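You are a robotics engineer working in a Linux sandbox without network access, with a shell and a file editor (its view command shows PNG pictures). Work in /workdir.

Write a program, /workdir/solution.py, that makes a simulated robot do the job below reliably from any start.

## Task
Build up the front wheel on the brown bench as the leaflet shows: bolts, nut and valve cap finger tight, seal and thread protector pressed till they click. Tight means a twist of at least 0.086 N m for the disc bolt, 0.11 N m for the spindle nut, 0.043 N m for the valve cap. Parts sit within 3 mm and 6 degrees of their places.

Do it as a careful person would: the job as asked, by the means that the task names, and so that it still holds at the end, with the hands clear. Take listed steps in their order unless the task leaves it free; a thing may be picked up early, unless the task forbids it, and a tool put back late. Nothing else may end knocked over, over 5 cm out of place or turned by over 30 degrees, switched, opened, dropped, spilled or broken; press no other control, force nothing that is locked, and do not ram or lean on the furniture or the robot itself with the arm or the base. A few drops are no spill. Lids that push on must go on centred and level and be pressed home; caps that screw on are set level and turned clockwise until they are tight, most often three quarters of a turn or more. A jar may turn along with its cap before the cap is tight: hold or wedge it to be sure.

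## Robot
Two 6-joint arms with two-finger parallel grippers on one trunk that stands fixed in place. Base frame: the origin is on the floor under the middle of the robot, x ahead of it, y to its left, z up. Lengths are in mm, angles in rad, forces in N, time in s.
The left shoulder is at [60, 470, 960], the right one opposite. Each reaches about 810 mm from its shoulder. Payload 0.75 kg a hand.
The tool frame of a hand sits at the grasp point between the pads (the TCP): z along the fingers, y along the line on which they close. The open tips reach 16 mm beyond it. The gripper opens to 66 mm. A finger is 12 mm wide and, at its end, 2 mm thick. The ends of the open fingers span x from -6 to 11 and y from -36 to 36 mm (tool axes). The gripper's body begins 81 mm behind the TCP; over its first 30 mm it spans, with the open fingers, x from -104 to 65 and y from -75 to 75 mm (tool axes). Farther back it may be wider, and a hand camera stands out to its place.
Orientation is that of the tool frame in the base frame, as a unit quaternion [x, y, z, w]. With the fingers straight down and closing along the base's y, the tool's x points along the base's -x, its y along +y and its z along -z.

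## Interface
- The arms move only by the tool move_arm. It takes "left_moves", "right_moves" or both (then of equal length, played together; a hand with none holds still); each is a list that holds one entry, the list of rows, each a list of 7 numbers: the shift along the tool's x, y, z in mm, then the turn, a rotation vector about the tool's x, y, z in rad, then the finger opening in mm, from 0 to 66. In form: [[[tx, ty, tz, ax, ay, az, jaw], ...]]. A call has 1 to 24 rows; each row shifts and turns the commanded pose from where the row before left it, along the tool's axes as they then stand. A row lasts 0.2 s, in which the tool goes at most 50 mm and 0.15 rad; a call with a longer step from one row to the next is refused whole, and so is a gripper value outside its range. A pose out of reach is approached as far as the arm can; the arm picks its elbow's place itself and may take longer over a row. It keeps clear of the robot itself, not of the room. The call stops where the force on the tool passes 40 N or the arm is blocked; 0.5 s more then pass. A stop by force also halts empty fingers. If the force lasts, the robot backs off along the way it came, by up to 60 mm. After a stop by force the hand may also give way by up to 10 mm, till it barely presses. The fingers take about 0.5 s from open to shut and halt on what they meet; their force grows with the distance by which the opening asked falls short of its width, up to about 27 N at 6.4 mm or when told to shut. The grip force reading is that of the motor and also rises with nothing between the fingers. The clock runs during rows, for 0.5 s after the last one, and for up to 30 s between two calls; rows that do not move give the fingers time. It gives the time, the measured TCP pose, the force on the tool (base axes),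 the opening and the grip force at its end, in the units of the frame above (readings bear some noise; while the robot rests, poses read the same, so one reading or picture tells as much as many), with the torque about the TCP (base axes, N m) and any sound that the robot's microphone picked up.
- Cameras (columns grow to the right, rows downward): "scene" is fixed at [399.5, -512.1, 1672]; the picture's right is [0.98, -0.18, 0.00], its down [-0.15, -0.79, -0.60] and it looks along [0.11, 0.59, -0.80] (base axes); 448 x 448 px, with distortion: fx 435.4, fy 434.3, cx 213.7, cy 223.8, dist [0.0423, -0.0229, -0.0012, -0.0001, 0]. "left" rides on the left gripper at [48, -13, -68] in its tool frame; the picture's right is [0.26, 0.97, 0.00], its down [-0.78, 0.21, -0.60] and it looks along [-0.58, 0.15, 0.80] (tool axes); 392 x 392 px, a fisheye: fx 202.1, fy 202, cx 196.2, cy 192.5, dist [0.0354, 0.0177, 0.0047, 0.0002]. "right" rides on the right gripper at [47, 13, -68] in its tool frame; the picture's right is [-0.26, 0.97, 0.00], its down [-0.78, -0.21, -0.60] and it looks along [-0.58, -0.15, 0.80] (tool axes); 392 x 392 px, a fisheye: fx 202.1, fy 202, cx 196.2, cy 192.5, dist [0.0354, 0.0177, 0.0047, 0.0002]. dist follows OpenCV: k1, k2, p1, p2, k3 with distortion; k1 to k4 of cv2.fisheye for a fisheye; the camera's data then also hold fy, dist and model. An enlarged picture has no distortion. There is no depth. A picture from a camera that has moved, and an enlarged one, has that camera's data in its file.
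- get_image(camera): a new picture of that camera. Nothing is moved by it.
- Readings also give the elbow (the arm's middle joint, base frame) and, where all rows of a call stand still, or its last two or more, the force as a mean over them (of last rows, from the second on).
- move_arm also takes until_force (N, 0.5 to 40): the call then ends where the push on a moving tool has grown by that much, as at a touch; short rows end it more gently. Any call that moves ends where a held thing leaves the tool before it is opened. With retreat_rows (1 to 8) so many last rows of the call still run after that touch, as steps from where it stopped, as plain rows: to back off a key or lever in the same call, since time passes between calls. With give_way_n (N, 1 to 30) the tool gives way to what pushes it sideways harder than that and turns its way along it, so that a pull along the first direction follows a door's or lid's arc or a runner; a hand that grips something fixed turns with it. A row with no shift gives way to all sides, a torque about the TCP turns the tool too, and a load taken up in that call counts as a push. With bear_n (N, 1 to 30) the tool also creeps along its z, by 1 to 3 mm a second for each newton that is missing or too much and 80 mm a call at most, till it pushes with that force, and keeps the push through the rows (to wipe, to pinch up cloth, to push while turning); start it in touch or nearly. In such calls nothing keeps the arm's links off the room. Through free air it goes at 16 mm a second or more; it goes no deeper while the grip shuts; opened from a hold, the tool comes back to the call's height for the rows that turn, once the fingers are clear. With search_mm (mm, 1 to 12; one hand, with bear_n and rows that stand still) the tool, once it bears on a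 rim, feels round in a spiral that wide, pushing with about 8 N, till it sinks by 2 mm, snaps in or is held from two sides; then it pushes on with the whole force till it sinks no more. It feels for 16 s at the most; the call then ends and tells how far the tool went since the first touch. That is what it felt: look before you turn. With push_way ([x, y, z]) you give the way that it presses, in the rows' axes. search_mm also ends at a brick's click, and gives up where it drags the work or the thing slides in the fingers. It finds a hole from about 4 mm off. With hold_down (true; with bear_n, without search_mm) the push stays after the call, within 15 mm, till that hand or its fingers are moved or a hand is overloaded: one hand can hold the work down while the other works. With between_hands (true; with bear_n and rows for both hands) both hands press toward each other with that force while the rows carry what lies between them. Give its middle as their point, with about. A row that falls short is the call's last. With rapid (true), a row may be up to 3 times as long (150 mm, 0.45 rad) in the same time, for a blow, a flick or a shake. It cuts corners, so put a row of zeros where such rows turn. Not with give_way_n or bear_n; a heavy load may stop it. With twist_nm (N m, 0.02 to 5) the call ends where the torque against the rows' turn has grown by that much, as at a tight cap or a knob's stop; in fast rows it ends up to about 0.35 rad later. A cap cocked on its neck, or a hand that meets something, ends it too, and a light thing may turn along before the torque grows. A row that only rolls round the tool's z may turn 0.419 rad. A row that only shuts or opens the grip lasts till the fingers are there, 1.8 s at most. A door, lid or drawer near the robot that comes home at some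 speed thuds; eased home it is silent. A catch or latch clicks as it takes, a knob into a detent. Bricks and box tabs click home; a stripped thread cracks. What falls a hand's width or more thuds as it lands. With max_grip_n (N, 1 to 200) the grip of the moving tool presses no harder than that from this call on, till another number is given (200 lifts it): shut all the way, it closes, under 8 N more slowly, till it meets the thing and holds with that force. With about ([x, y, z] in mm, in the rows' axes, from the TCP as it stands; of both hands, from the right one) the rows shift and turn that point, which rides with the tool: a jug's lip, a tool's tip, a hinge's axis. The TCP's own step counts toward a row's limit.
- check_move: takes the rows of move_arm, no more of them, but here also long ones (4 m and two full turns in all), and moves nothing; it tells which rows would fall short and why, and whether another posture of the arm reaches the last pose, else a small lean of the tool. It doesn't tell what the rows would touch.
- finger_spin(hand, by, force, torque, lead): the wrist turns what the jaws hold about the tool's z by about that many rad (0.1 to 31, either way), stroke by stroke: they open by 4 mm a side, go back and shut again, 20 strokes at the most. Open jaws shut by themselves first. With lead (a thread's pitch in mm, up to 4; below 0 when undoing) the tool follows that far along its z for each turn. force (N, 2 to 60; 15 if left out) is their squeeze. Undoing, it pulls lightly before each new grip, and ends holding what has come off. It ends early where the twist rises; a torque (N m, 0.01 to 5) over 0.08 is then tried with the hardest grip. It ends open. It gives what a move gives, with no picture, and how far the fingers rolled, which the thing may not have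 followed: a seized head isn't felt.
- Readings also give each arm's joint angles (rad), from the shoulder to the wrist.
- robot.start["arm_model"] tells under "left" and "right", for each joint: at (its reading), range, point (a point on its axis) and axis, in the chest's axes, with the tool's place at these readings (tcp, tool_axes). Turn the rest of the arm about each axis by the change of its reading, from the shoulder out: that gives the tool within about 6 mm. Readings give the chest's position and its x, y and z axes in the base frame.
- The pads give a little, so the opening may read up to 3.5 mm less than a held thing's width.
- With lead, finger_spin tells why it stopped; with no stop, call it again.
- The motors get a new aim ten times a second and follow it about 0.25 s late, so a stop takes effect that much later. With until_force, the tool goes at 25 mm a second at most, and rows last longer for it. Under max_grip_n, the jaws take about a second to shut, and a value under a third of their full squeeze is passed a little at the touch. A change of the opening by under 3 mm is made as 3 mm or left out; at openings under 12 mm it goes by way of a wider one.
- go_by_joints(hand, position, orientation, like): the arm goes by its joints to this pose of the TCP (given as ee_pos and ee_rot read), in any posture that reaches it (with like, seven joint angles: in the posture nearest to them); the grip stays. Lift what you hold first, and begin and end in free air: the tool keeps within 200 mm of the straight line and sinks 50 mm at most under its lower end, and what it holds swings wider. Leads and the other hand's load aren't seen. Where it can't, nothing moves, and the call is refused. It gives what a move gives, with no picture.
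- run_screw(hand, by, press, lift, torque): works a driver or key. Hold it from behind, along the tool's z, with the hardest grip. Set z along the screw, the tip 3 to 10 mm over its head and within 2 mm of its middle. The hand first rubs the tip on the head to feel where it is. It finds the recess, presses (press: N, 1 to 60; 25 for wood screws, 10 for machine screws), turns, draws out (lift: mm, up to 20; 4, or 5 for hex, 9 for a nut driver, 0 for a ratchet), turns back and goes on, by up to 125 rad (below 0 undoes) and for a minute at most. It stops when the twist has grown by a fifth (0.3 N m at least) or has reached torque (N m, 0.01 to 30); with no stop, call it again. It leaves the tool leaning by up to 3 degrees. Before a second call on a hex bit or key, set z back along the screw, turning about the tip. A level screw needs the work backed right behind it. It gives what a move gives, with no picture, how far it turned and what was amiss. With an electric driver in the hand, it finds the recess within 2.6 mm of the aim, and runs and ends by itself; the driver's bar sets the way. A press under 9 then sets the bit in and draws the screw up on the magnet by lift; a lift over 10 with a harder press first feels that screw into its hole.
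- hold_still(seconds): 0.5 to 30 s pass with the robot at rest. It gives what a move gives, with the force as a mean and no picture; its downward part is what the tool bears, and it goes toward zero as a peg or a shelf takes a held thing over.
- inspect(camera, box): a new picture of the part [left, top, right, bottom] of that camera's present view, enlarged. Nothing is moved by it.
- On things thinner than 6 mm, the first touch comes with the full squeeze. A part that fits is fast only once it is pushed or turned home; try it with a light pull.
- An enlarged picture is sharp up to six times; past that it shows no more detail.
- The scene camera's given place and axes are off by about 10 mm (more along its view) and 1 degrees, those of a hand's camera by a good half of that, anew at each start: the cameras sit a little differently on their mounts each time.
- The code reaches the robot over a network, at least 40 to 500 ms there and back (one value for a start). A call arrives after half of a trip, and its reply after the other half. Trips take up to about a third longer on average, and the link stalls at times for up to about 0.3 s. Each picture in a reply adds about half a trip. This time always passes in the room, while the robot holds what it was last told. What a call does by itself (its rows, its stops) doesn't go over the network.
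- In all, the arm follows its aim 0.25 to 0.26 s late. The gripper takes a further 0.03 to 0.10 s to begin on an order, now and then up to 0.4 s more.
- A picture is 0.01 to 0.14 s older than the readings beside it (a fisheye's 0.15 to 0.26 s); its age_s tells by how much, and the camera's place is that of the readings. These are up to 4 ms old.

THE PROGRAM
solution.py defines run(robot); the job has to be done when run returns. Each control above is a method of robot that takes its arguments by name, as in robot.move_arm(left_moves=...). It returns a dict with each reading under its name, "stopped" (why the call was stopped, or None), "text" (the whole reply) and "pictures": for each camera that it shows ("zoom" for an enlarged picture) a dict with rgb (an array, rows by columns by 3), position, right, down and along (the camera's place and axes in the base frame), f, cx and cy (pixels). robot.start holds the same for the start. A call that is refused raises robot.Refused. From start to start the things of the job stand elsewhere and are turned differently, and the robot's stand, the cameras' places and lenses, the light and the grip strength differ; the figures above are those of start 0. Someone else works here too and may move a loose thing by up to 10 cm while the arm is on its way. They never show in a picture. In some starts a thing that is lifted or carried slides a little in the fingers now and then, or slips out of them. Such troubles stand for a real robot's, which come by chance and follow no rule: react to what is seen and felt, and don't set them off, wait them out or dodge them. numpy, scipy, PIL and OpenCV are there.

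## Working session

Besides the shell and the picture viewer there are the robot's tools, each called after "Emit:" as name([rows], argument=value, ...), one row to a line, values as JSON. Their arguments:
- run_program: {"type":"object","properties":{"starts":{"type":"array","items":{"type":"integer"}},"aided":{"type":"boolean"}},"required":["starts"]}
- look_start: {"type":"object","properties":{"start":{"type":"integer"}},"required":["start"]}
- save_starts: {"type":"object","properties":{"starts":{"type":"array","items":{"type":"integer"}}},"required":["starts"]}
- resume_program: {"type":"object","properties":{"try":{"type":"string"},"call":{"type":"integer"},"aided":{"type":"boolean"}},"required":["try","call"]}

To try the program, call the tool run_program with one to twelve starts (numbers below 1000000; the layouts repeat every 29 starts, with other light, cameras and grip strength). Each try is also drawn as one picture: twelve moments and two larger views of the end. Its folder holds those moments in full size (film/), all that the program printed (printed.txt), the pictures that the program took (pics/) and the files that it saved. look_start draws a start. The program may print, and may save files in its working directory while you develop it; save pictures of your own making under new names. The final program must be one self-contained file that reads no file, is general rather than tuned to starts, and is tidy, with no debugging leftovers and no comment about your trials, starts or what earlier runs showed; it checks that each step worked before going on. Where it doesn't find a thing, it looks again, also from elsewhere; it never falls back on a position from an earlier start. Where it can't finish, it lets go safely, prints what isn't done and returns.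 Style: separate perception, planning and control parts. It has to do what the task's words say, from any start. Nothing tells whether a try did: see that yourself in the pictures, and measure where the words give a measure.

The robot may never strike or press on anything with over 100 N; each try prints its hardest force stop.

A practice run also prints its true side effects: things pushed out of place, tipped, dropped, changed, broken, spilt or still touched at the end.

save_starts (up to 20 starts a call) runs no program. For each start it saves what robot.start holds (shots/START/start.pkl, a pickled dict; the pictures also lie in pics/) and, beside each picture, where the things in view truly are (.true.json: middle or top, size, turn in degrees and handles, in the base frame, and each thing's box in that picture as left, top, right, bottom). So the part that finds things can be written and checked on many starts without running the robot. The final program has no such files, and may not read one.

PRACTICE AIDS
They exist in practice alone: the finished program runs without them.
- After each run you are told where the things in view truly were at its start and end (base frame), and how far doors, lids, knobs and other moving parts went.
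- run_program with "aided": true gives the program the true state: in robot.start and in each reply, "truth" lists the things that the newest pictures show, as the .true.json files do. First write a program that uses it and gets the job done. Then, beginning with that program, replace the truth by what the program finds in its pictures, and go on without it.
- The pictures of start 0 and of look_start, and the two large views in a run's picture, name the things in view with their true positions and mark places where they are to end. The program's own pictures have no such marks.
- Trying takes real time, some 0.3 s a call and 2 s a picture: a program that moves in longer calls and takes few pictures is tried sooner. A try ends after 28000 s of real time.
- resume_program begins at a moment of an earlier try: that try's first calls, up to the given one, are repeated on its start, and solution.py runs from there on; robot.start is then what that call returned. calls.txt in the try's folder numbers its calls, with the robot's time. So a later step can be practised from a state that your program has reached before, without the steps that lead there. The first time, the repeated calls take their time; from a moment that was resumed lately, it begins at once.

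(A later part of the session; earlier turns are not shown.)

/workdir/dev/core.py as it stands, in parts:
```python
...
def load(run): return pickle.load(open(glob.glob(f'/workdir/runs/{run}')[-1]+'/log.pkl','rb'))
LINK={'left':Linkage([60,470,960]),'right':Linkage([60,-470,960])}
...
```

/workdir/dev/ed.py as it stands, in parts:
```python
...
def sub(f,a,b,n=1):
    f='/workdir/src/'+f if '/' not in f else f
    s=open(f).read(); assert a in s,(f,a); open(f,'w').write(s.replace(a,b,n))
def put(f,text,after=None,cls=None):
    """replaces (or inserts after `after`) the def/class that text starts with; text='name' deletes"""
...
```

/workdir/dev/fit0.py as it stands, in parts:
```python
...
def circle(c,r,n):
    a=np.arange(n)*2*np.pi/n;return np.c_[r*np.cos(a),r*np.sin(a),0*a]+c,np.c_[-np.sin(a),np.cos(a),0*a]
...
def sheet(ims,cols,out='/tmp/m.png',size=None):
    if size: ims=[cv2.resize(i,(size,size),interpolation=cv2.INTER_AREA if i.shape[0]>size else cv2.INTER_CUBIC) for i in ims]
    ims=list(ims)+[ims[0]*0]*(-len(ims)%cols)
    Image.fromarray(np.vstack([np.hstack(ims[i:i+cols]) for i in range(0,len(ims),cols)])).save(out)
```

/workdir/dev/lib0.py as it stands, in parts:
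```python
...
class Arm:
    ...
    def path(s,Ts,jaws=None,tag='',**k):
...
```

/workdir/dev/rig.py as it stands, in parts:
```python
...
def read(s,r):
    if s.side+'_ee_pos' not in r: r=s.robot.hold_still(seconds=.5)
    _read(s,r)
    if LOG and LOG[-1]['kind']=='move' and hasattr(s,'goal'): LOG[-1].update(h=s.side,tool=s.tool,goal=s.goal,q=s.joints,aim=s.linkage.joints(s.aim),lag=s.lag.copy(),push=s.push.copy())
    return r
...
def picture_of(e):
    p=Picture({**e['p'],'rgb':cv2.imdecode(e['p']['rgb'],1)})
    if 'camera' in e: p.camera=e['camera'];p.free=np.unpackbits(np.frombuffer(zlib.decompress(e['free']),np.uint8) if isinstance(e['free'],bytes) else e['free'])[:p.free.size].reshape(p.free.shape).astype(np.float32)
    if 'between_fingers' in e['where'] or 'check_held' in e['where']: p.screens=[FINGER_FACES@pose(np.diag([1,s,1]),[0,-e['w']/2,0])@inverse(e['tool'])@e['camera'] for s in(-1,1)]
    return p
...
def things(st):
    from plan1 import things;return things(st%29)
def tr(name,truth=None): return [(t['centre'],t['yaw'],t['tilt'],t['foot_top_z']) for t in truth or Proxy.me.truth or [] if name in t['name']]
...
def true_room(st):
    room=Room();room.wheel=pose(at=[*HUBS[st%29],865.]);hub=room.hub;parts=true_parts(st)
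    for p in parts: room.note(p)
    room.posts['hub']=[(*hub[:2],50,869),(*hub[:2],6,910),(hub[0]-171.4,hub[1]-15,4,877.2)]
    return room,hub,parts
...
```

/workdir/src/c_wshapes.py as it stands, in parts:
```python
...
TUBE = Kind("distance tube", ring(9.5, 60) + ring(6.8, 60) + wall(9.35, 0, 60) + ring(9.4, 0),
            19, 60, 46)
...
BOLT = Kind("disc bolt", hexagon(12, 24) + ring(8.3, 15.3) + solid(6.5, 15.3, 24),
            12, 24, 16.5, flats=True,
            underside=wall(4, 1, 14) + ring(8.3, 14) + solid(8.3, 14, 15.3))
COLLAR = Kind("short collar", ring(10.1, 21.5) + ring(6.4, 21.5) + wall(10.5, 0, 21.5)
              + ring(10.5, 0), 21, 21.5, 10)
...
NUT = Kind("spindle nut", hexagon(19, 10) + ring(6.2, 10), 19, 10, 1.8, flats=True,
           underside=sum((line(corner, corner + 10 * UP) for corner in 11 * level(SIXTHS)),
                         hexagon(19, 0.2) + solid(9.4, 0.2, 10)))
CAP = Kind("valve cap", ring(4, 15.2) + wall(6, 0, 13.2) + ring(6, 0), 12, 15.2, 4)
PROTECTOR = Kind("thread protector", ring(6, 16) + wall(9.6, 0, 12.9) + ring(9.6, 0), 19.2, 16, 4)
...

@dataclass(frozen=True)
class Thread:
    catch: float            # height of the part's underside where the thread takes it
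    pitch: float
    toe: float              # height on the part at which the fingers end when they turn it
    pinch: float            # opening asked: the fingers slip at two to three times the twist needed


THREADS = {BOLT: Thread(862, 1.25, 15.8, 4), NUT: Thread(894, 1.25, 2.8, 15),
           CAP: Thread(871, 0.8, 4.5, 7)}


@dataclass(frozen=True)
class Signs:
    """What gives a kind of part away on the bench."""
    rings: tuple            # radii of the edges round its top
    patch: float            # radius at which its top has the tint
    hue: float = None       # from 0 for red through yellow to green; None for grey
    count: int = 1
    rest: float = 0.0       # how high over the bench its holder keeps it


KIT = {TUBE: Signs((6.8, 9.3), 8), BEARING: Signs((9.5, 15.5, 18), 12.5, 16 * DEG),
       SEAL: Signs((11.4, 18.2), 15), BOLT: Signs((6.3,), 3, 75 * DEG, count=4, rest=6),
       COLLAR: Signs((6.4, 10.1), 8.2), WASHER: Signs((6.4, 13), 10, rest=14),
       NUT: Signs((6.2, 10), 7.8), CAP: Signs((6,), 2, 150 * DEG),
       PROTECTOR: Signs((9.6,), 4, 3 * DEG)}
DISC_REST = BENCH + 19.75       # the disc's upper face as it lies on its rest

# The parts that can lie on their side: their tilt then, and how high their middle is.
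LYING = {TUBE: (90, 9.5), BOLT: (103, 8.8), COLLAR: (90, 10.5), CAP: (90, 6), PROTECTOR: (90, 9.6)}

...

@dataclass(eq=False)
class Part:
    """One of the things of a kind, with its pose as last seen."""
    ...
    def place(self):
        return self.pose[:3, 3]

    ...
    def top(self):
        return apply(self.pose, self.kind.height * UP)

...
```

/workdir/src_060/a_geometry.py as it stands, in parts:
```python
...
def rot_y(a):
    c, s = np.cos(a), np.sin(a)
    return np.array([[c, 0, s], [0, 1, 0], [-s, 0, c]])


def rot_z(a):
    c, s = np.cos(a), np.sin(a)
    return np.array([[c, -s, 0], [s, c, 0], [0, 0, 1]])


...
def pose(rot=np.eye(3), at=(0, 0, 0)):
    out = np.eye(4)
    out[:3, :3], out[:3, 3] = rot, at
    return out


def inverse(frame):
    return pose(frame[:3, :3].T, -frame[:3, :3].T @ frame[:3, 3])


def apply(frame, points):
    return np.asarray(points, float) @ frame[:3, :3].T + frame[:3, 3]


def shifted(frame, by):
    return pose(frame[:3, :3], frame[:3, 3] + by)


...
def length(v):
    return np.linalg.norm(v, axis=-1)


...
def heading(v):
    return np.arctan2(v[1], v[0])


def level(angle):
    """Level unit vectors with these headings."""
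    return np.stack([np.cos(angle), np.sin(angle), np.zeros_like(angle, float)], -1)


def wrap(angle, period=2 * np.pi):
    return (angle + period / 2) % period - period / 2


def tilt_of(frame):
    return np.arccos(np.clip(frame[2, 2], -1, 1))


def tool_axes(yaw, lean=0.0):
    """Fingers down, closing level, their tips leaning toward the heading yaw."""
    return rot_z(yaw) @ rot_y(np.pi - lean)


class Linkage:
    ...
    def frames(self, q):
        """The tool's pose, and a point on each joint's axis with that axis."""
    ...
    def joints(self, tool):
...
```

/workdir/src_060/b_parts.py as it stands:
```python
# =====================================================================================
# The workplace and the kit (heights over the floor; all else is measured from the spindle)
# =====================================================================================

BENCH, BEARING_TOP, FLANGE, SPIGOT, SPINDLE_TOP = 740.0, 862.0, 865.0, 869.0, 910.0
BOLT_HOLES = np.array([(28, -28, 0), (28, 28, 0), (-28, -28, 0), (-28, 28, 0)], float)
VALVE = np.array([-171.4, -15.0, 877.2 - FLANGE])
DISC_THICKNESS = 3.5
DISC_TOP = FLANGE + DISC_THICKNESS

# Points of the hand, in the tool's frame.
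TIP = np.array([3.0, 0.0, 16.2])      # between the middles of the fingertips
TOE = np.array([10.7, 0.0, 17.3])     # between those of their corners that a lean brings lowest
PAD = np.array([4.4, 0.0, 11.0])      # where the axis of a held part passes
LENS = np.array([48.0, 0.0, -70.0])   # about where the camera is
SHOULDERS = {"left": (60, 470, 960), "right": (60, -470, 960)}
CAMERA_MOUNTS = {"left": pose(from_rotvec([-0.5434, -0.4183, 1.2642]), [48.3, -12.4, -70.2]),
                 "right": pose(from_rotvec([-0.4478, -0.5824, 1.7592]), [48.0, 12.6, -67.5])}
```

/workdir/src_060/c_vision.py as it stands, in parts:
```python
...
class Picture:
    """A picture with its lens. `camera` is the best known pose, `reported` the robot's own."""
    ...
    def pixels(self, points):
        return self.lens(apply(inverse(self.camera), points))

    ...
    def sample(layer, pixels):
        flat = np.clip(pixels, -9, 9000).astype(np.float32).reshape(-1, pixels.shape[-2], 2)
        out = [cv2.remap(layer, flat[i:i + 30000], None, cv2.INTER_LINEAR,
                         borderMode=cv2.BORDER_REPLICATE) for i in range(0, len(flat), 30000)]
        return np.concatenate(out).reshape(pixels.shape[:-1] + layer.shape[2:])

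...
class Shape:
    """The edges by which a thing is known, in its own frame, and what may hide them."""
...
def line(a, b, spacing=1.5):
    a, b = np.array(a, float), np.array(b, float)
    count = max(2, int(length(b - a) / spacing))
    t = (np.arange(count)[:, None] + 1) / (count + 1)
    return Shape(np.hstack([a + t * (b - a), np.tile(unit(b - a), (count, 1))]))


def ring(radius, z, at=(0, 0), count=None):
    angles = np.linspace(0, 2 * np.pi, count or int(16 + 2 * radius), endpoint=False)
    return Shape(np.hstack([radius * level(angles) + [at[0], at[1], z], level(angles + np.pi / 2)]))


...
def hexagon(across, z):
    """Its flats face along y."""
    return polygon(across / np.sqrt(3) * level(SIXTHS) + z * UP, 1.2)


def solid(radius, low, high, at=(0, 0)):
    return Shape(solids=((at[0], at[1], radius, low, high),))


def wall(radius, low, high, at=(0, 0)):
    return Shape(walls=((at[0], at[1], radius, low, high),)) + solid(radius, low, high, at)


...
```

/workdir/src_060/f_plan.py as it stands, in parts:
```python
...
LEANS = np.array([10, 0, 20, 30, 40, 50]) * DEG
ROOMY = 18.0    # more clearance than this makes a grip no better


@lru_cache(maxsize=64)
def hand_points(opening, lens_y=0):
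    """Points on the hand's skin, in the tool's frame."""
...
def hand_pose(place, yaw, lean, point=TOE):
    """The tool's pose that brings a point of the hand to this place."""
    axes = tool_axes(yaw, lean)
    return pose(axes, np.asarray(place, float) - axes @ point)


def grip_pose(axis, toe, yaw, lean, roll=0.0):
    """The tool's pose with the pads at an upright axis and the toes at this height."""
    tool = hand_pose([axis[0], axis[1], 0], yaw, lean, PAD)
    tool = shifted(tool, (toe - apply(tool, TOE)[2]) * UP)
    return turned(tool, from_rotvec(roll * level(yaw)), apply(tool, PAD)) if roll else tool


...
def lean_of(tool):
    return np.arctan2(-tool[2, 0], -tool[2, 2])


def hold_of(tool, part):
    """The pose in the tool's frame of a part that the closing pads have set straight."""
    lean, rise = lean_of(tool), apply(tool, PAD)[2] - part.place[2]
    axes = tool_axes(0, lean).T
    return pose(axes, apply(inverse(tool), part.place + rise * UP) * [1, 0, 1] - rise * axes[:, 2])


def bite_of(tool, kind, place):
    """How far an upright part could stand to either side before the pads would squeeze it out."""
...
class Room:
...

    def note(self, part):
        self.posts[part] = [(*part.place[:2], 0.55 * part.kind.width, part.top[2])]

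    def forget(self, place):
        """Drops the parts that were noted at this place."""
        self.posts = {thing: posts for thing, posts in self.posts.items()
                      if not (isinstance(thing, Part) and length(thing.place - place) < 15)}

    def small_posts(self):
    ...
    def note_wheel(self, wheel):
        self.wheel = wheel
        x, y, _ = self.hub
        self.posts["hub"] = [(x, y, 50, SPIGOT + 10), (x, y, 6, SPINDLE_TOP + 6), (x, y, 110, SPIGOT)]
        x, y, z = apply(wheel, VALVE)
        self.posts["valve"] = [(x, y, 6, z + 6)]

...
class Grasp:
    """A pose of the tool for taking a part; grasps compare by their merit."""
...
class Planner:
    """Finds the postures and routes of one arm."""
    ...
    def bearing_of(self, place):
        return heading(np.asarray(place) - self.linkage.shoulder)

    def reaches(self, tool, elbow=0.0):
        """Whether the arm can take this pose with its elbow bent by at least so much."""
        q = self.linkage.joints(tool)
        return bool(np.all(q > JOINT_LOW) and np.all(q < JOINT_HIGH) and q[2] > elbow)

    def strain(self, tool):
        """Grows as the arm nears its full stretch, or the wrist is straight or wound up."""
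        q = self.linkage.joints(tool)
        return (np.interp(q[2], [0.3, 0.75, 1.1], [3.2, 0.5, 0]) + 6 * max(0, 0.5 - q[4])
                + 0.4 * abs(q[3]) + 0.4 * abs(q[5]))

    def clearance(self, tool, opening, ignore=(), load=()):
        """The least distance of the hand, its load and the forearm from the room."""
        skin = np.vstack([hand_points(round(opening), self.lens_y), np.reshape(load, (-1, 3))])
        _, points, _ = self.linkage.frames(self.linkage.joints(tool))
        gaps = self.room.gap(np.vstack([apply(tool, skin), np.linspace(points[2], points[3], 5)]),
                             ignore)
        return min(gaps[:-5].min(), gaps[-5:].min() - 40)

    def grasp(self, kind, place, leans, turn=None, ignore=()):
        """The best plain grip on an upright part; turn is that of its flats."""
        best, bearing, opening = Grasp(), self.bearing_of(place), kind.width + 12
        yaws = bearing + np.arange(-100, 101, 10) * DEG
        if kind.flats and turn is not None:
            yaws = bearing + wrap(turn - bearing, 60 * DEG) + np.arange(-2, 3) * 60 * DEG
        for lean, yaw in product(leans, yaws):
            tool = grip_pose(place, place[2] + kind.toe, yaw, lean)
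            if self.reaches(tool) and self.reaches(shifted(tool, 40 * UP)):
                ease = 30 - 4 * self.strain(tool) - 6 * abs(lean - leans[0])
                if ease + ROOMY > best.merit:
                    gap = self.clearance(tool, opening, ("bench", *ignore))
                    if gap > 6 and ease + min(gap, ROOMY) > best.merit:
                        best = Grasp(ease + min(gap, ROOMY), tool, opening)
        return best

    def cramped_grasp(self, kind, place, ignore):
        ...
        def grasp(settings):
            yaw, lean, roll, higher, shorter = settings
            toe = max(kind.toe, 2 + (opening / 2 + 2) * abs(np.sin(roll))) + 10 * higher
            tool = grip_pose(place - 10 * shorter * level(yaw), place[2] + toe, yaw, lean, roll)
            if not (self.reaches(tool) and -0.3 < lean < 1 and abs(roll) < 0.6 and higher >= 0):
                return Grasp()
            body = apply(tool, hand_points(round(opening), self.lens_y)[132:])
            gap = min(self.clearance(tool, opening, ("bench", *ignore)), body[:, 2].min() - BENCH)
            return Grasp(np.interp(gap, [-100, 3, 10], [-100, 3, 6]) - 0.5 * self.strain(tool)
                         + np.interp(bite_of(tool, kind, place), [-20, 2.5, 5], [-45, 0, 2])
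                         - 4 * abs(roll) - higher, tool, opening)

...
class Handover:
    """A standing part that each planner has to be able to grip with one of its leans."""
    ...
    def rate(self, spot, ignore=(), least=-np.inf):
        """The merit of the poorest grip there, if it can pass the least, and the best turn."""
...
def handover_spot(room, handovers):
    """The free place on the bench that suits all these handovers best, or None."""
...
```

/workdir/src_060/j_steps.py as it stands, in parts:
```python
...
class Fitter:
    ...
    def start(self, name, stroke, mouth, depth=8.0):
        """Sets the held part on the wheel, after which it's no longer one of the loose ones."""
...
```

View /tmp/m.png

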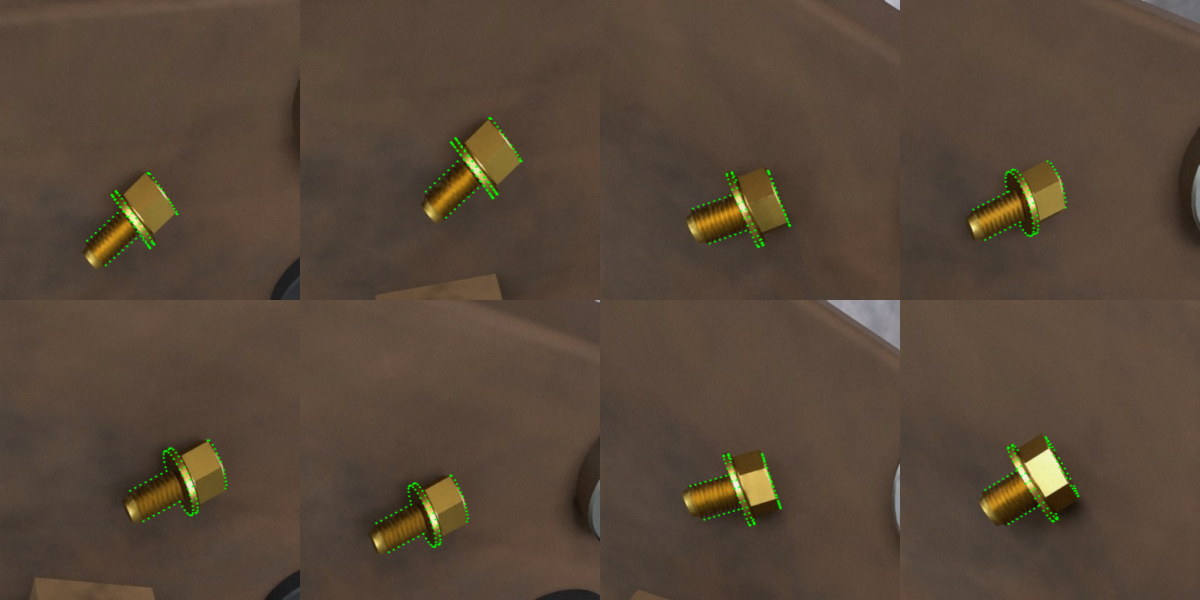

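```bash
cd /workdir/dev; python3 - <<'EOF'
from ed import *
sub('b_parts.py','PAD = np.array([4.4','HEEL = np.array([-4.0, 0.0, 17.3])    # the same for a backward lean\nPAD = np.array([4.4')
s=open('../src/c_wshapes.py').read()
a=s.index('\n# The parts that can lie on their side');b=s.index('@dataclass(eq=False)\nclass Part')
s=s[:a]+'''

@dataclass(frozen=True)
class Lying:
    """How a kind of part lies on its side."""
    shape: Shape
    middle: float           # its height over the bench
    girth: float
    tilt: float = 90 * DEG
    reversible: bool = False


LYING = {TUBE: Lying(sleeve(9.5, 6.8, 60), 9.5, 19, reversible=True),
         COLLAR: Lying(sleeve(10.5, 6.4, 21.5), 10.5, 21, reversible=True),
         BOLT: Lying(BOLT.shape + BOLT.underside + ring(3, 0) + hexagon_ridges(12, 15.3, 24),
                     8.8, 16.6, 103 * DEG),
         CAP: Lying(CAP.shape + ring(4, 0), 6, 12),
         PROTECTOR: Lying(PROTECTOR.shape + ring(6, 0), 9.6, 19.2)}


def lying_pose(kind, middle, turn):
    """The pose of a part that lies on the bench with its top toward this heading."""
    axes = rot_z(turn) @ rot_y(LYING[kind].tilt) @ rot_z(kind.flats * 30 * DEG)
    middle = [middle[0], middle[1], BENCH + LYING[kind].middle]
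    return pose(axes, middle - kind.height / 2 * axes[:, 2])


'''+s[b:]
s=s.replace('''           underside=sum((line(corner, corner + 10 * UP) for corner in 11 * level(SIXTHS)),
                         hexagon(19, 0.2) + solid(9.4, 0.2, 10)))''','''           underside=hexagon(19, 0.2) + hexagon_ridges(19, 0, 10) + solid(9.4, 0.2, 10))''')
open('../src/c_wshapes.py','w').write(s)
put('c_vision.py','''
def hexagon_ridges(across, low, high):
    return sum((line(corner + low * UP, corner + high * UP)
                for corner in across / np.sqrt(3) * level(SIXTHS)), Shape())
''',after='hexagon')
put('c_vision.py','''
def sleeve(radius, bore, height):
    return sum((ring(r, z) for r, z in product((radius - 0.3, bore), (0, height))),
               wall(radius, 0, height))
''',after='wall')
put('f_plan.py','''
def lying_grip(part, lean):
    """The tool's pose across a lying part; the lean is the one it has once the part is upright."""
    tool = hand_pose(apply(part.pose, 0.61 * part.kind.height * UP),
                     heading(lean * part.pose[:3, 2]), lean - np.sign(lean) * tilt_of(part.pose), PAD)
    return kept_above(tool, BENCH + 0.8)
''',after='grip_pose')
put('f_plan.py','''
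def kept_above(tool, z):
    """The tool's pose, raised if need be till the fingers end at this height."""
    return shifted(tool, max(0, z - apply(tool, [TOE, HEEL])[:, 2].min()) * UP)
''',after='grip_pose')
put('f_plan.py','''
def hold_of(tool, part):
    """The pose in the tool's frame of a part that the closing pads have set straight."""
    own = inverse(part.pose) @ tool
    axes = tool_axes((part.lying and part.kind.flats) * 30 * DEG, lean_of(own)).T
    pinched = apply(own, PAD)[2] * UP
    return pose(axes, apply(inverse(own), pinched) * [1, 0, 1] - axes @ pinched)
''')
put('f_plan.py','''
    def note(self, part):
        radius = 0.55 * part.kind.width
        self.posts[part] = [(*part.place[:2], radius, part.top[2])]
        if part.lying:
            self.posts[part] = [(x, y, radius, z + radius)
                                for x, y, z in np.linspace(part.place, part.top, 9)[1::2]]
''',cls='Room')
put('f_plan.py','''
    def clearance(self, tool, opening, ignore=(), load=()):
        """The least distance of the hand, its load and the forearm from the room."""
        skin = apply(tool, hand_points(round(opening), self.lens_y))
        _, points, _ = self.linkage.frames(self.linkage.joints(tool))
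        gaps = self.room.gap(np.vstack([skin, apply(tool, np.reshape(load, (-1, 3))),
                                        np.linspace(points[2], points[3], 5)]), ignore)
        return min(gaps[:-5].min(), gaps[-5:].min() - 40, skin[FINGER_POINTS:, 2].min() - BENCH)
''')
put('f_plan.py','''
    def best_grasp(self, options, opening, ignore):
        """The best of these grips, each given with how far its lean is from the favoured one."""
        best = Grasp()
        for tool, unfavoured in options:
            if self.reaches(tool) and self.reaches(shifted(tool, 40 * UP)):
                ease = 30 - 4 * self.strain(tool) - 6 * abs(unfavoured)
                if ease + ROOMY > best.merit:
                    gap = self.clearance(tool, opening, ("bench", *ignore))
                    if gap > 6 and ease + min(gap, ROOMY) > best.merit:
                        best = Grasp(ease + min(gap, ROOMY), tool, opening)
        return best
''',after='clearance')
put('f_plan.py','''
    def grasp(self, kind, place, leans, turn=None, ignore=()):
        """The best plain grip on an upright part; turn is that of its flats."""
        bearing = self.bearing_of(place)
        yaws = bearing + np.arange(-100, 101, 10) * DEG
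        if kind.flats and turn is not None:
            yaws = bearing + wrap(turn - bearing, 60 * DEG) + np.arange(-2, 3) * 60 * DEG
        return self.best_grasp(((grip_pose(place, place[2] + kind.toe, yaw, lean), lean - leans[0])
                                for lean, yaw in product(leans, yaws)), kind.width + 12, ignore)
''',cls='Planner')
put('f_plan.py','''
    def lying_grasp(self, part, leans):
        return self.best_grasp(((lying_grip(part, lean), 0) for lean in leans),
                               LYING[part.kind].girth + 14, [part])
''',after='grasp',cls='Planner')
sub('f_plan.py','''            body = apply(tool, hand_points(round(opening), self.lens_y)[132:])
            gap = min(self.clearance(tool, opening, ("bench", *ignore)), body[:, 2].min() - BENCH)
''','''            gap = self.clearance(tool, opening, ("bench", *ignore))
''')
sub('f_plan.py','''makes a grip no better
''','''makes a grip no better
FINGER_POINTS = 132     # so many of the hand's points, the first ones, are on the fingers
''')
EOF
cat > lie3.py <<'EOF'
from rig import *
rng=np.random.default_rng(0)
for st,(x,y,yaw) in {10:(467,-252,4),16:(461,-211,-44),17:(416,-213,-142),25:(351,-120,27)}.items():
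    room,hub,parts=true_room(st);room.note_wheel(room.wheel)
    print(st,hub,[p.place[:2] for p in parts if p.kind is BOLT],[p.place[:2] for p in parts if p.kind is COLLAR])
    room.forget(np.array([x,y,746.]))
    part=Part(BOLT,lying_pose(BOLT,(x,y),(yaw-90)*DEG))
    for s in LINK:
        pl=Planner(LINK[s],room);print('  ',s,[(l,round(pl.lying_grasp(part,[l*DEG]).merit)) for l in (55,60,65,70,75,80,-50,-55,-60,-70,-90,100,120,140) if pl.lying_grasp(part,[l*DEG]).merit>0])
for st in (0,11,6):
    room,hub,parts=true_room(st);room.note_wheel(room.wheel);R=[]
    for k in range(600):
        m=hub*[1,1,0]+[rng.uniform(-330,100),rng.uniform(-500,400),740]
        if room.gap(m+3*UP,['bench'])<15 or length((m-hub)[:2])<280: continue
        h=rng.uniform(0,6.28);f=lambda h,ls:max(Planner(LINK[s],room).lying_grasp(Part(COLLAR,lying_pose(COLLAR,m,h)),np.array(ls)*DEG).merit for s in LINK)>0
        R.append([f(h,[50,55]),f(h,[50,55]) or f(h+np.pi,[50,55]),f(h,[50,55,60,65]) or f(h+np.pi,[50,55,60,65]),f(h,[-40]),f(h,[50,55,-40]),f(h,[*range(50,141,10),*range(-130,-39,10)])])
    print(st,len(R),np.mean(R,0))
    for kind,ht,lean in ((COLLAR,0,50),(COLLAR,0,55),(PROTECTOR,0,50),(TUBE,0,65),(COLLAR,0,-40),(BOLT,7.5,60),(BOLT,7.5,65)):
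        print('   ',kind.name,lean,[(lambda H:(lambda s:None if s is None else (s[:2].astype(int).tolist(),round(H.rate(s)[0])))(handover_spot(room,[H])))(Handover(kind,[(Planner(LINK[s],room),[lean*DEG]),(Planner(LINK['left'],room),LEANS)],ht)) for s in LINK])
EOF
python3 lie3.py
```

```text
10 [705. 180. 865.] [array([ 467., -252.]), array([ 533., -245.]), array([ 573., -240.]), array([ 613., -236.])] [array([ 387., -192.])]
   left []
   right []
16 [655. 180. 865.] [array([ 461., -211.]), array([ 448., -252.]), array([ 488., -252.]), array([ 528., -252.])] [array([ 519., -193.])]
   left []
   right [(-90, 37), (100, 34)]
17 [705. 230. 865.] [array([ 416., -213.]), array([ 513., -211.]), array([ 553., -207.]), array([ 593., -203.])] [array([385.,  64.])]
   left []
   right [(60, 35), (65, 37), (70, 40), (75, 42), (80, 45), (-55, 33), (-60, 36), (-70, 42), (-90, 45), (100, 45), (120, 44), (140, 43)]
25 [555. 230. 865.] [array([ 351., -120.]), array([ 356., -193.]), array([ 396., -191.]), array([ 436., -189.])] [array([ 584., -117.])]
   left [(140, 39)]
   right [(-90, 35), (100, 35), (120, 36), (140, 38)]
0 256 [0.18 0.35 0.42 0.13 0.19 0.51]
    short collar 50 [([410, 55], 43), ([410, 85], 43)]
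    short collar 55 [([425, 70], 41), ([410, 115], 41)]
    thread protector 50 [([410, 55], 43), ([410, 85], 43)]
    distance tube 65 [([410, 70], 43), ([470, -80], 43)]
    short collar -40 [([410, 55], 45), ([455, -80], 38)]
    disc bolt 60 [([410, 55], 43), ([410, 40], 43)]
    disc bolt 65 [([410, 100], 36), ([410, -170], 36)]
11 286 [0.27 0.44 0.5  0.17 0.29 0.66]
    short collar 50 [([340, -95], 43), ([340, -95], 43)]
    short collar 55 [([355, -80], 38), ([340, -95], 41)]
    thread protector 50 [([340, -95], 41), ([310, -95], 43)]
    distance tube 65 [([370, -80], 41), ([340, -95], 43)]
    short collar -40 [([310, 85], 40), ([310, -110], 46)]
    disc bolt 60 [([355, -80], 41), ([340, -95], 43)]
    disc bolt 65 [([370, -80], 32), ([400, -185], 36)]
6 269 [0.2  0.37 0.48 0.11 0.23 0.61]
    short collar 50 [([320, -150], 44), ([320, -105], 43)]
    short collar 55 [([305, -165], 41), ([365, -135], 41)]
    thread protector 50 [([320, -150], 44), ([275, -120], 43)]
    distance tube 65 [([275, -165], 42), ([350, -120], 43)]
    short collar -40 [([275, 75], 37), ([290, -105], 46)]
    disc bolt 60 [([290, -120], 41), ([260, -120], 43)]
    disc bolt 65 [([290, -180], 36), ([290, -180], 37)]
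```

```bash
cd /workdir/dev; cat > lie3.py <<'EOF'
from rig import *
for st,(x,y,yaw) in {10:(467,-252,4),16:(461,-211,-44),17:(416,-213,-142),25:(351,-120,27)}.items():
    room,hub,parts=true_room(st);room.note_wheel(room.wheel)
    print(st,[(t['name'][-12:],np.round(t['centre'][:2]).tolist(),t.get('size'),t['yaw']) for n,t in things(st) if length(np.array(t['centre'][:2])-(x,y))<110 and 'bolt' not in t['name'][-4:]])
    room.forget(np.array([x,y,746.]))
    for p in parts:
        if p.kind in(TUBE,BEARING,SEAL,BOLT): 
            if room.posts.pop(p,None) and p.kind is BOLT: room.posts.setdefault(BOLT,[]).append((*p.place[:2],22,760))
        if p.kind is WASHER: room.posts[WASHER]=[(*p.place[:2],22,760)]
    part=Part(BOLT,lying_pose(BOLT,(x,y),(yaw-90)*DEG))
    for s in LINK:
        pl=Planner(LINK[s],room);print('  ',s,[(l,round(pl.clearance(lying_grip(part,l*DEG),30,['bench']))) for l in (60,65,70,80,90,100,120,140,-55,-60,-70,-90,-110,-130) if pl.reaches(lying_grip(part,l*DEG))])
EOF
python3 lie3.py; python3 - <<'EOF'
import cv2,numpy as np,sys
sys.path.insert(0,'/workdir/dev')
from rig import *
ims=[]
for st,(x,y) in {10:(467,-252),16:(461,-211),17:(416,-213),25:(351,-120)}.items():
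    sc=Picture(pickle.load(open(f'/workdir/shots/{st}/start.pkl','rb'))['pictures']['right']);u,v=sc.pixels(np.array([x+30,y,750.])).astype(int)
    ims.append(cv2.getRectSubPix(sc.rgb,(150,150),(float(u),float(v))))
sheet(ims,4,size=300)
EOF
```

```text
10 [('istance tube', [427.0, -271.0], [19.0, 18.0, 60.0], -150.0), ('short collar', [387.0, -192.0], [21.0, 21.0, 22.0], -40.0), ('dust seal', [438.0, -167.0], [37.0, 37.0, 8.0], -95.0)]
   left []
   right [(60, -15), (65, -1), (70, 12), (80, 20), (90, 19), (100, 18), (120, 18), (140, 17), (-55, 11), (-60, 20), (-70, 20), (-90, 18), (-110, 17), (-130, 18)]
16 [('short collar', [519.0, -193.0], [21.0, 21.0, 22.0], 180.0), ('dust seal', [365.0, -162.0], [37.0, 37.0, 8.0], 140.0), ('valve cap', [434.0, -105.0], [12.0, 12.0, 15.0], -120.0)]
   left []
   right [(65, -5), (80, -4), (90, -3), (100, -1), (-90, 1), (-110, 1), (-130, -6)]
17 [('ball bearing', [390.0, -155.0], [37.0, 37.0, 12.0], -80.0), ('dust seal', [449.0, -144.0], [37.0, 37.0, 8.0], -89.0)]
   left []
   right [(60, 10), (65, 24), (70, 37), (80, 54), (90, 51), (100, 46), (120, 36), (140, 23), (-55, 19), (-60, 28), (-70, 46), (-90, 48), (-110, 38), (-130, 27)]
25 [('ball bearing', [404.0, -135.0], [37.0, 37.0, 12.0], -88.0), ('dust seal', [274.0, -103.0], [37.0, 37.0, 8.0], -53.0)]
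   left [(140, 22)]
   right [(60, 3), (65, 6), (70, 9), (80, 15), (90, 20), (100, 25), (120, 32), (140, 22), (-55, 2), (-60, 7), (-70, 13), (-90, 24), (-110, 33), (-130, 28)]
```

View /tmp/m.png

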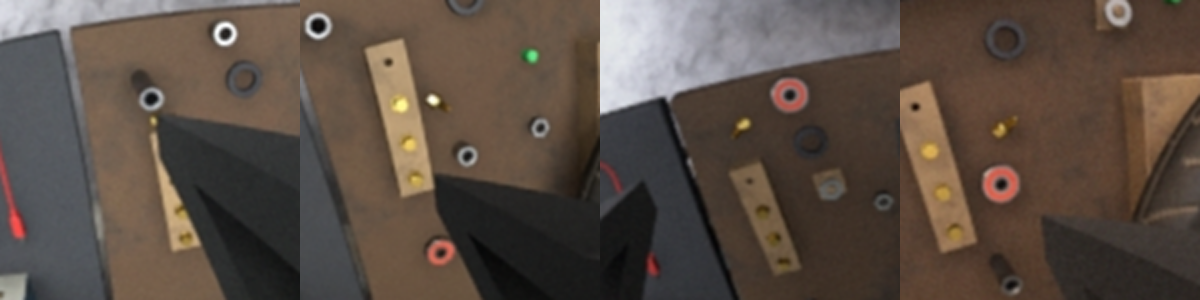

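```bash
cd /workdir/dev; python3 - <<'EOF'
from rig import *
ims=[]
def rect(p,c,half,s):
    g=np.arange(-half,half,1/s);P=np.stack(np.meshgrid(g,-g,0),-1)[:,:,0]+c
    im=p.sample(p.rgb,p.pixels(P)).copy()
    for k in range(0,2*half,20): 
        for j in range(0,2*half,20): cv2.circle(im,(int(k*s),int(j*s)),1,(0,255,255),-1)
    return im
for e in load('060_start17'):
    if e['kind']=='pic' and e['n'] in(218,383): ims.append(rect(picture_of(e),np.array([533,-209,760.]),100,2))
for cam in('right','scene'):
    ims.append(rect(Picture(pickle.load(open(f'/workdir/shots/10/start.pkl','rb'))['pictures'][cam]),np.array([533,-245,760.]),100,2))
sheet(ims,2)
EOF
```

```text
(no output)
```

View /tmp/m.png

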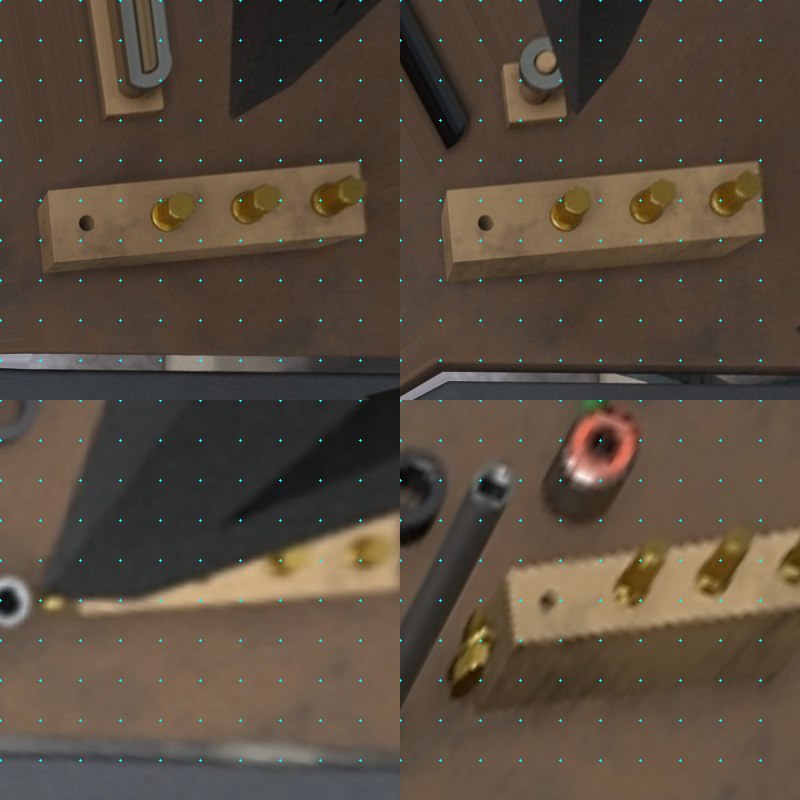

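```bash
cd /workdir/dev; grep -n "TROUBLE\|plan\|>>" ../runs/060_start13/said.txt | tail -22 | cut -c1-150; python3 - <<'EOF'
from rig import *
ims=[]
for e in load('060_start13'):
    if e['kind']=='pic' and 'check_disc' in e['where'] and e['fits'] and e['fits'][0][4]>.5: ims.append(picture_of(e).rgb);print(e['n'],tr('brake disc',e['truth']))
ims=ims[:6]
L=[e for e in load('060_start29') if e['kind']=='pic' and e['truth'] and tr('seal',e['truth']) and tr('seal',e['truth'])[0][0][2]>800]
print([(e['n'],e['where'].split('/')[-3],tr('seal',e['truth'])) for e in L[:5]])
ims+=[picture_of(e).rgb for e in L[1:4]]
sheet(ims,3,size=300)
print([(t['name'],t['centre'],t['size'],t['yaw']) for n,t in things(13) if 'disc' in t['name'] and 'bolt' not in t['name']])
EOF
```

```text
71:[673 848s] >> carry_out/fit/bring/settle stopped (left hand): the force on the tool passed its limit at 42 N (the reading 
72:[675 851s] >> carry_out/fit/bring/settle stopped (left hand): the force on the tool passed its limit at 40 N (the reading 
73:[677 853s] >> carry_out/fit/bring/settle stopped (left hand): the force on the tool passed its limit at 40 N (the reading 
75:[681 857s] >> carry_out/fit/bring/shift/move stopped in row 7 (left hand): the force on the tool passed its limit at 40 N (th 
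76:[683 860s] >> carry_out/fit/bring/set_down/travel stopped in row 4 (left hand): the force on the tool passed its limit at 40 N (th 
77:[685 862s] >> carry_out/fit/bring/rise/move stopped in row 4 (left hand): the force on the tool passed its limit at 40 N (th 
78:[687 864s] >> carry_out/fit/bring/rise/move stopped in row 5 (left hand): the force on the tool passed its limit at 40 N (th 
79:[689 866s] >> carry_out/fit/bring/rise/move stopped in row 6 (left hand): the force on the tool passed its limit at 40 N (th 
80:[692 874s] >> carry_out/fit/bring/set_down/travel stopped in row 7 (left hand): the force on the tool passed its limit at 40 N (th 
81:[694 879s] >> carry_out/fit/bring/set_down/travel stopped in row 16 (left hand): the force on the tool passed its limit at 40 N (t 
82:[696 882s] >> carry_out/fit/bring/set_down/travel stopped in row 8 (left hand): the force on the tool passed its limit at 40 N (th 
83:[698 885s] >> carry_out/fit/bring/set_down/travel stopped in row 8 (left hand): the force on the tool passed its limit at 40 N (th 
84:[699 886s] TROUBLE the left arm was stopped in row 8 (left hand): the force on the tool passed its limit at 40 N (the readings are from after the s
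85:[701 888s] >> ry_out/recover/clear_hands/withdraw/grip None thud, thud
88:[773 969s] plan (158, -1, 30, 10, array([0.77, 1.85, 0.  ]))
89:[784 987s] >> carry_out/fit/bring/shift/move stopped in row 4 (left hand): the force on the tool passed its limit at 40 N (th 
90:[786 989s] >> carry_out/fit/bring/set_down/travel stopped in row 3 (left hand): the force on the tool passed its limit at 40 N (th 
91:[788 992s] >> carry_out/fit/bring/set_down/travel stopped in row 3 (left hand): the force on the tool passed its limit at 40 N (th 
92:[791 1004s] >> carry_out/fit/bring/set_down/travel stopped in row 24 (left hand): the force on the tool passed its limit at 40 N (t 
93:[793 1007s] TROUBLE the brake disc isn't in the fingers @check_grip<bring<fit
94:[813 1027s] TROUBLE the wheel's hub isn't to be seen @watch_wheel<recover
95:[832 1046s] TROUBLE the wheel's hub isn't to be seen @watch_wheel<recover
149 [([489.0, 551.0, 758.0], -94.0, 0, [756.0, 759.0])]
574 [([489.0, 551.0, 758.0], -94.0, 0, [756.0, 759.0])]
651 [([627.0, 578.0, 754.0], 45.0, 174, [735.0, 772.0])]
657 [([627.0, 578.0, 754.0], 45.0, 174, [735.0, 772.0])]
770 [([599.0, 539.0, 755.0], 2.0, 173, [737.0, 773.0])]
776 [([599.0, 539.0, 755.0], 2.0, 173, [737.0, 773.0])]Traceback (most recent call last):
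  File "<stdin>", line 6, in <module>
KeyError: 'truth'
```

View /tmp/m.png

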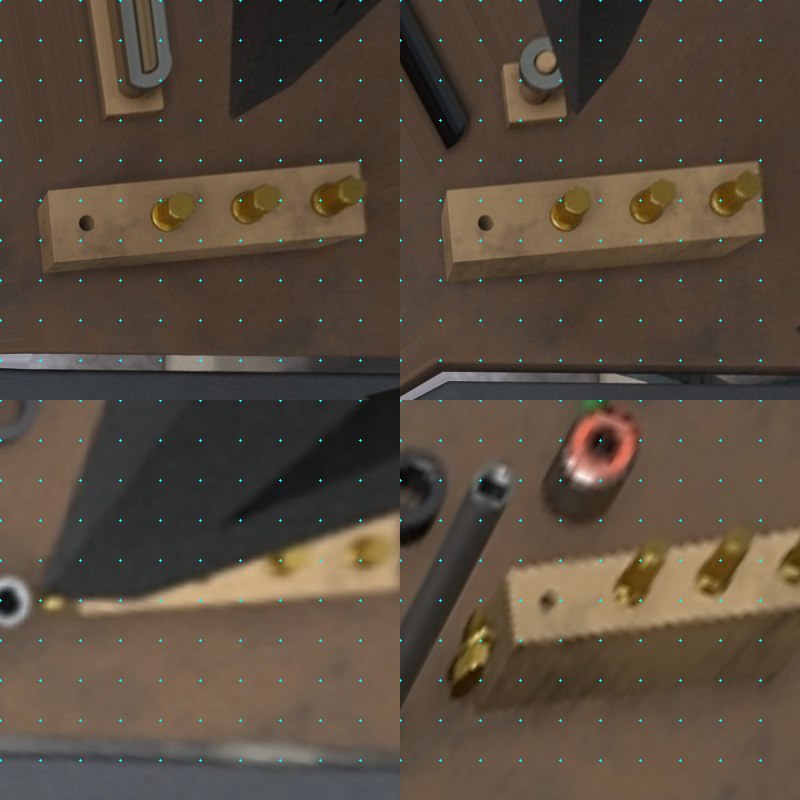

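```bash
cd /workdir/dev; sed -n 56,70p ../runs/060_start13/said.txt | cut -c1-130; python3 - <<'EOF'
from rig import *
ims=[]
for e in load('060_start13'):
    if e['kind']=='pic' and e['n'] in (149,657,776): ims.append(picture_of(e).rgb)
L=[e for e in load('060_start29') if e['kind']=='pic' and e.get('truth') and tr('seal',e['truth']) and tr('seal',e['truth'])[0][0][2]>800]
for e in L[:7]: print(e['n'],e['where'].split('/')[-4:-2],tr('seal',e['truth']))
ims+=[picture_of(e).rgb for e in L[:3]]
sheet(ims,3,size=300)
EOF
```

```text
[555 699s] height dust seal 862.87 [ -1.33   0.78 865.36] 0.00 0.81 1.00 [(864.0, -23.0)]
[561 707s] >> carry_out/fit_seal/click_home/tamp/twist None snap
[561 707s] tamp 12 [-0.57 -0.9  -3.18] 867.49 [-7.4  4.7 13.5]
[566 713s] height dust seal 862.01 [ -0.69   0.53 863.47] 0.01 0.88 1.00 [(862.0, -23.0)]
[567 714s] cp 4
[570 716s] wheel [0.23 0.08 0.  ] 0.09 0.90
[570 716s] plan (158, 1, 30, 18, array([-5.66, -5.66,  0.  ]))
[582 745s] >> carry_out/fit/bring/set_down/travel stopped in row 8 (left hand): the held thing left the tool; the commanded pose i
[583 746s] TROUBLE the brake disc isn't in the fingers @check_grip<bring<fit
[593 755s] wheel [0.01 0.06 0.  ] 0.07 0.89
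[654 826s] wheel [0.13 0.15 0.  ] 0.08 0.89
[654 826s] plan (-22, 1, 25, 22, array([-12.93,  -5.36,   0.  ]))
[667 842s] >> carry_out/fit/bring/settle stopped (left hand): the force on the tool passed its limit at 40 N (the reading 
[669 844s] >> carry_out/fit/bring/settle stopped (left hand): the force on the tool passed its limit at 41 N (the reading 
[671 846s] >> carry_out/fit/bring/settle stopped (left hand): the force on the tool passed its limit at 41 N (the reading 
547 ['set_down', 'glance_ahead'] [([375.0, 11.0, 872.0], -1.0, 0, [868.0, 876.0])]
578 ['see_hold', 'check_held'] [([706.0, 181.0, 924.0], -71.0, 3, [919.0, 929.0])]
582 ['holds', 'check_held'] [([705.0, 180.0, 867.0], -83.0, 0, [864.0, 871.0])]
591 ['set_down', 'glance_ahead'] [([705.0, 180.0, 867.0], -83.0, 0, [864.0, 871.0])]
594 ['holds', 'check_held'] [([705.0, 180.0, 867.0], -83.0, 0, [864.0, 871.0])]
595 ['holds', 'check_held'] [([705.0, 180.0, 867.0], -83.0, 0, [864.0, 871.0])]
606 ['recover', 'watch_wheel'] [([705.0, 180.0, 867.0], -83.0, 0, [864.0, 871.0])]
```

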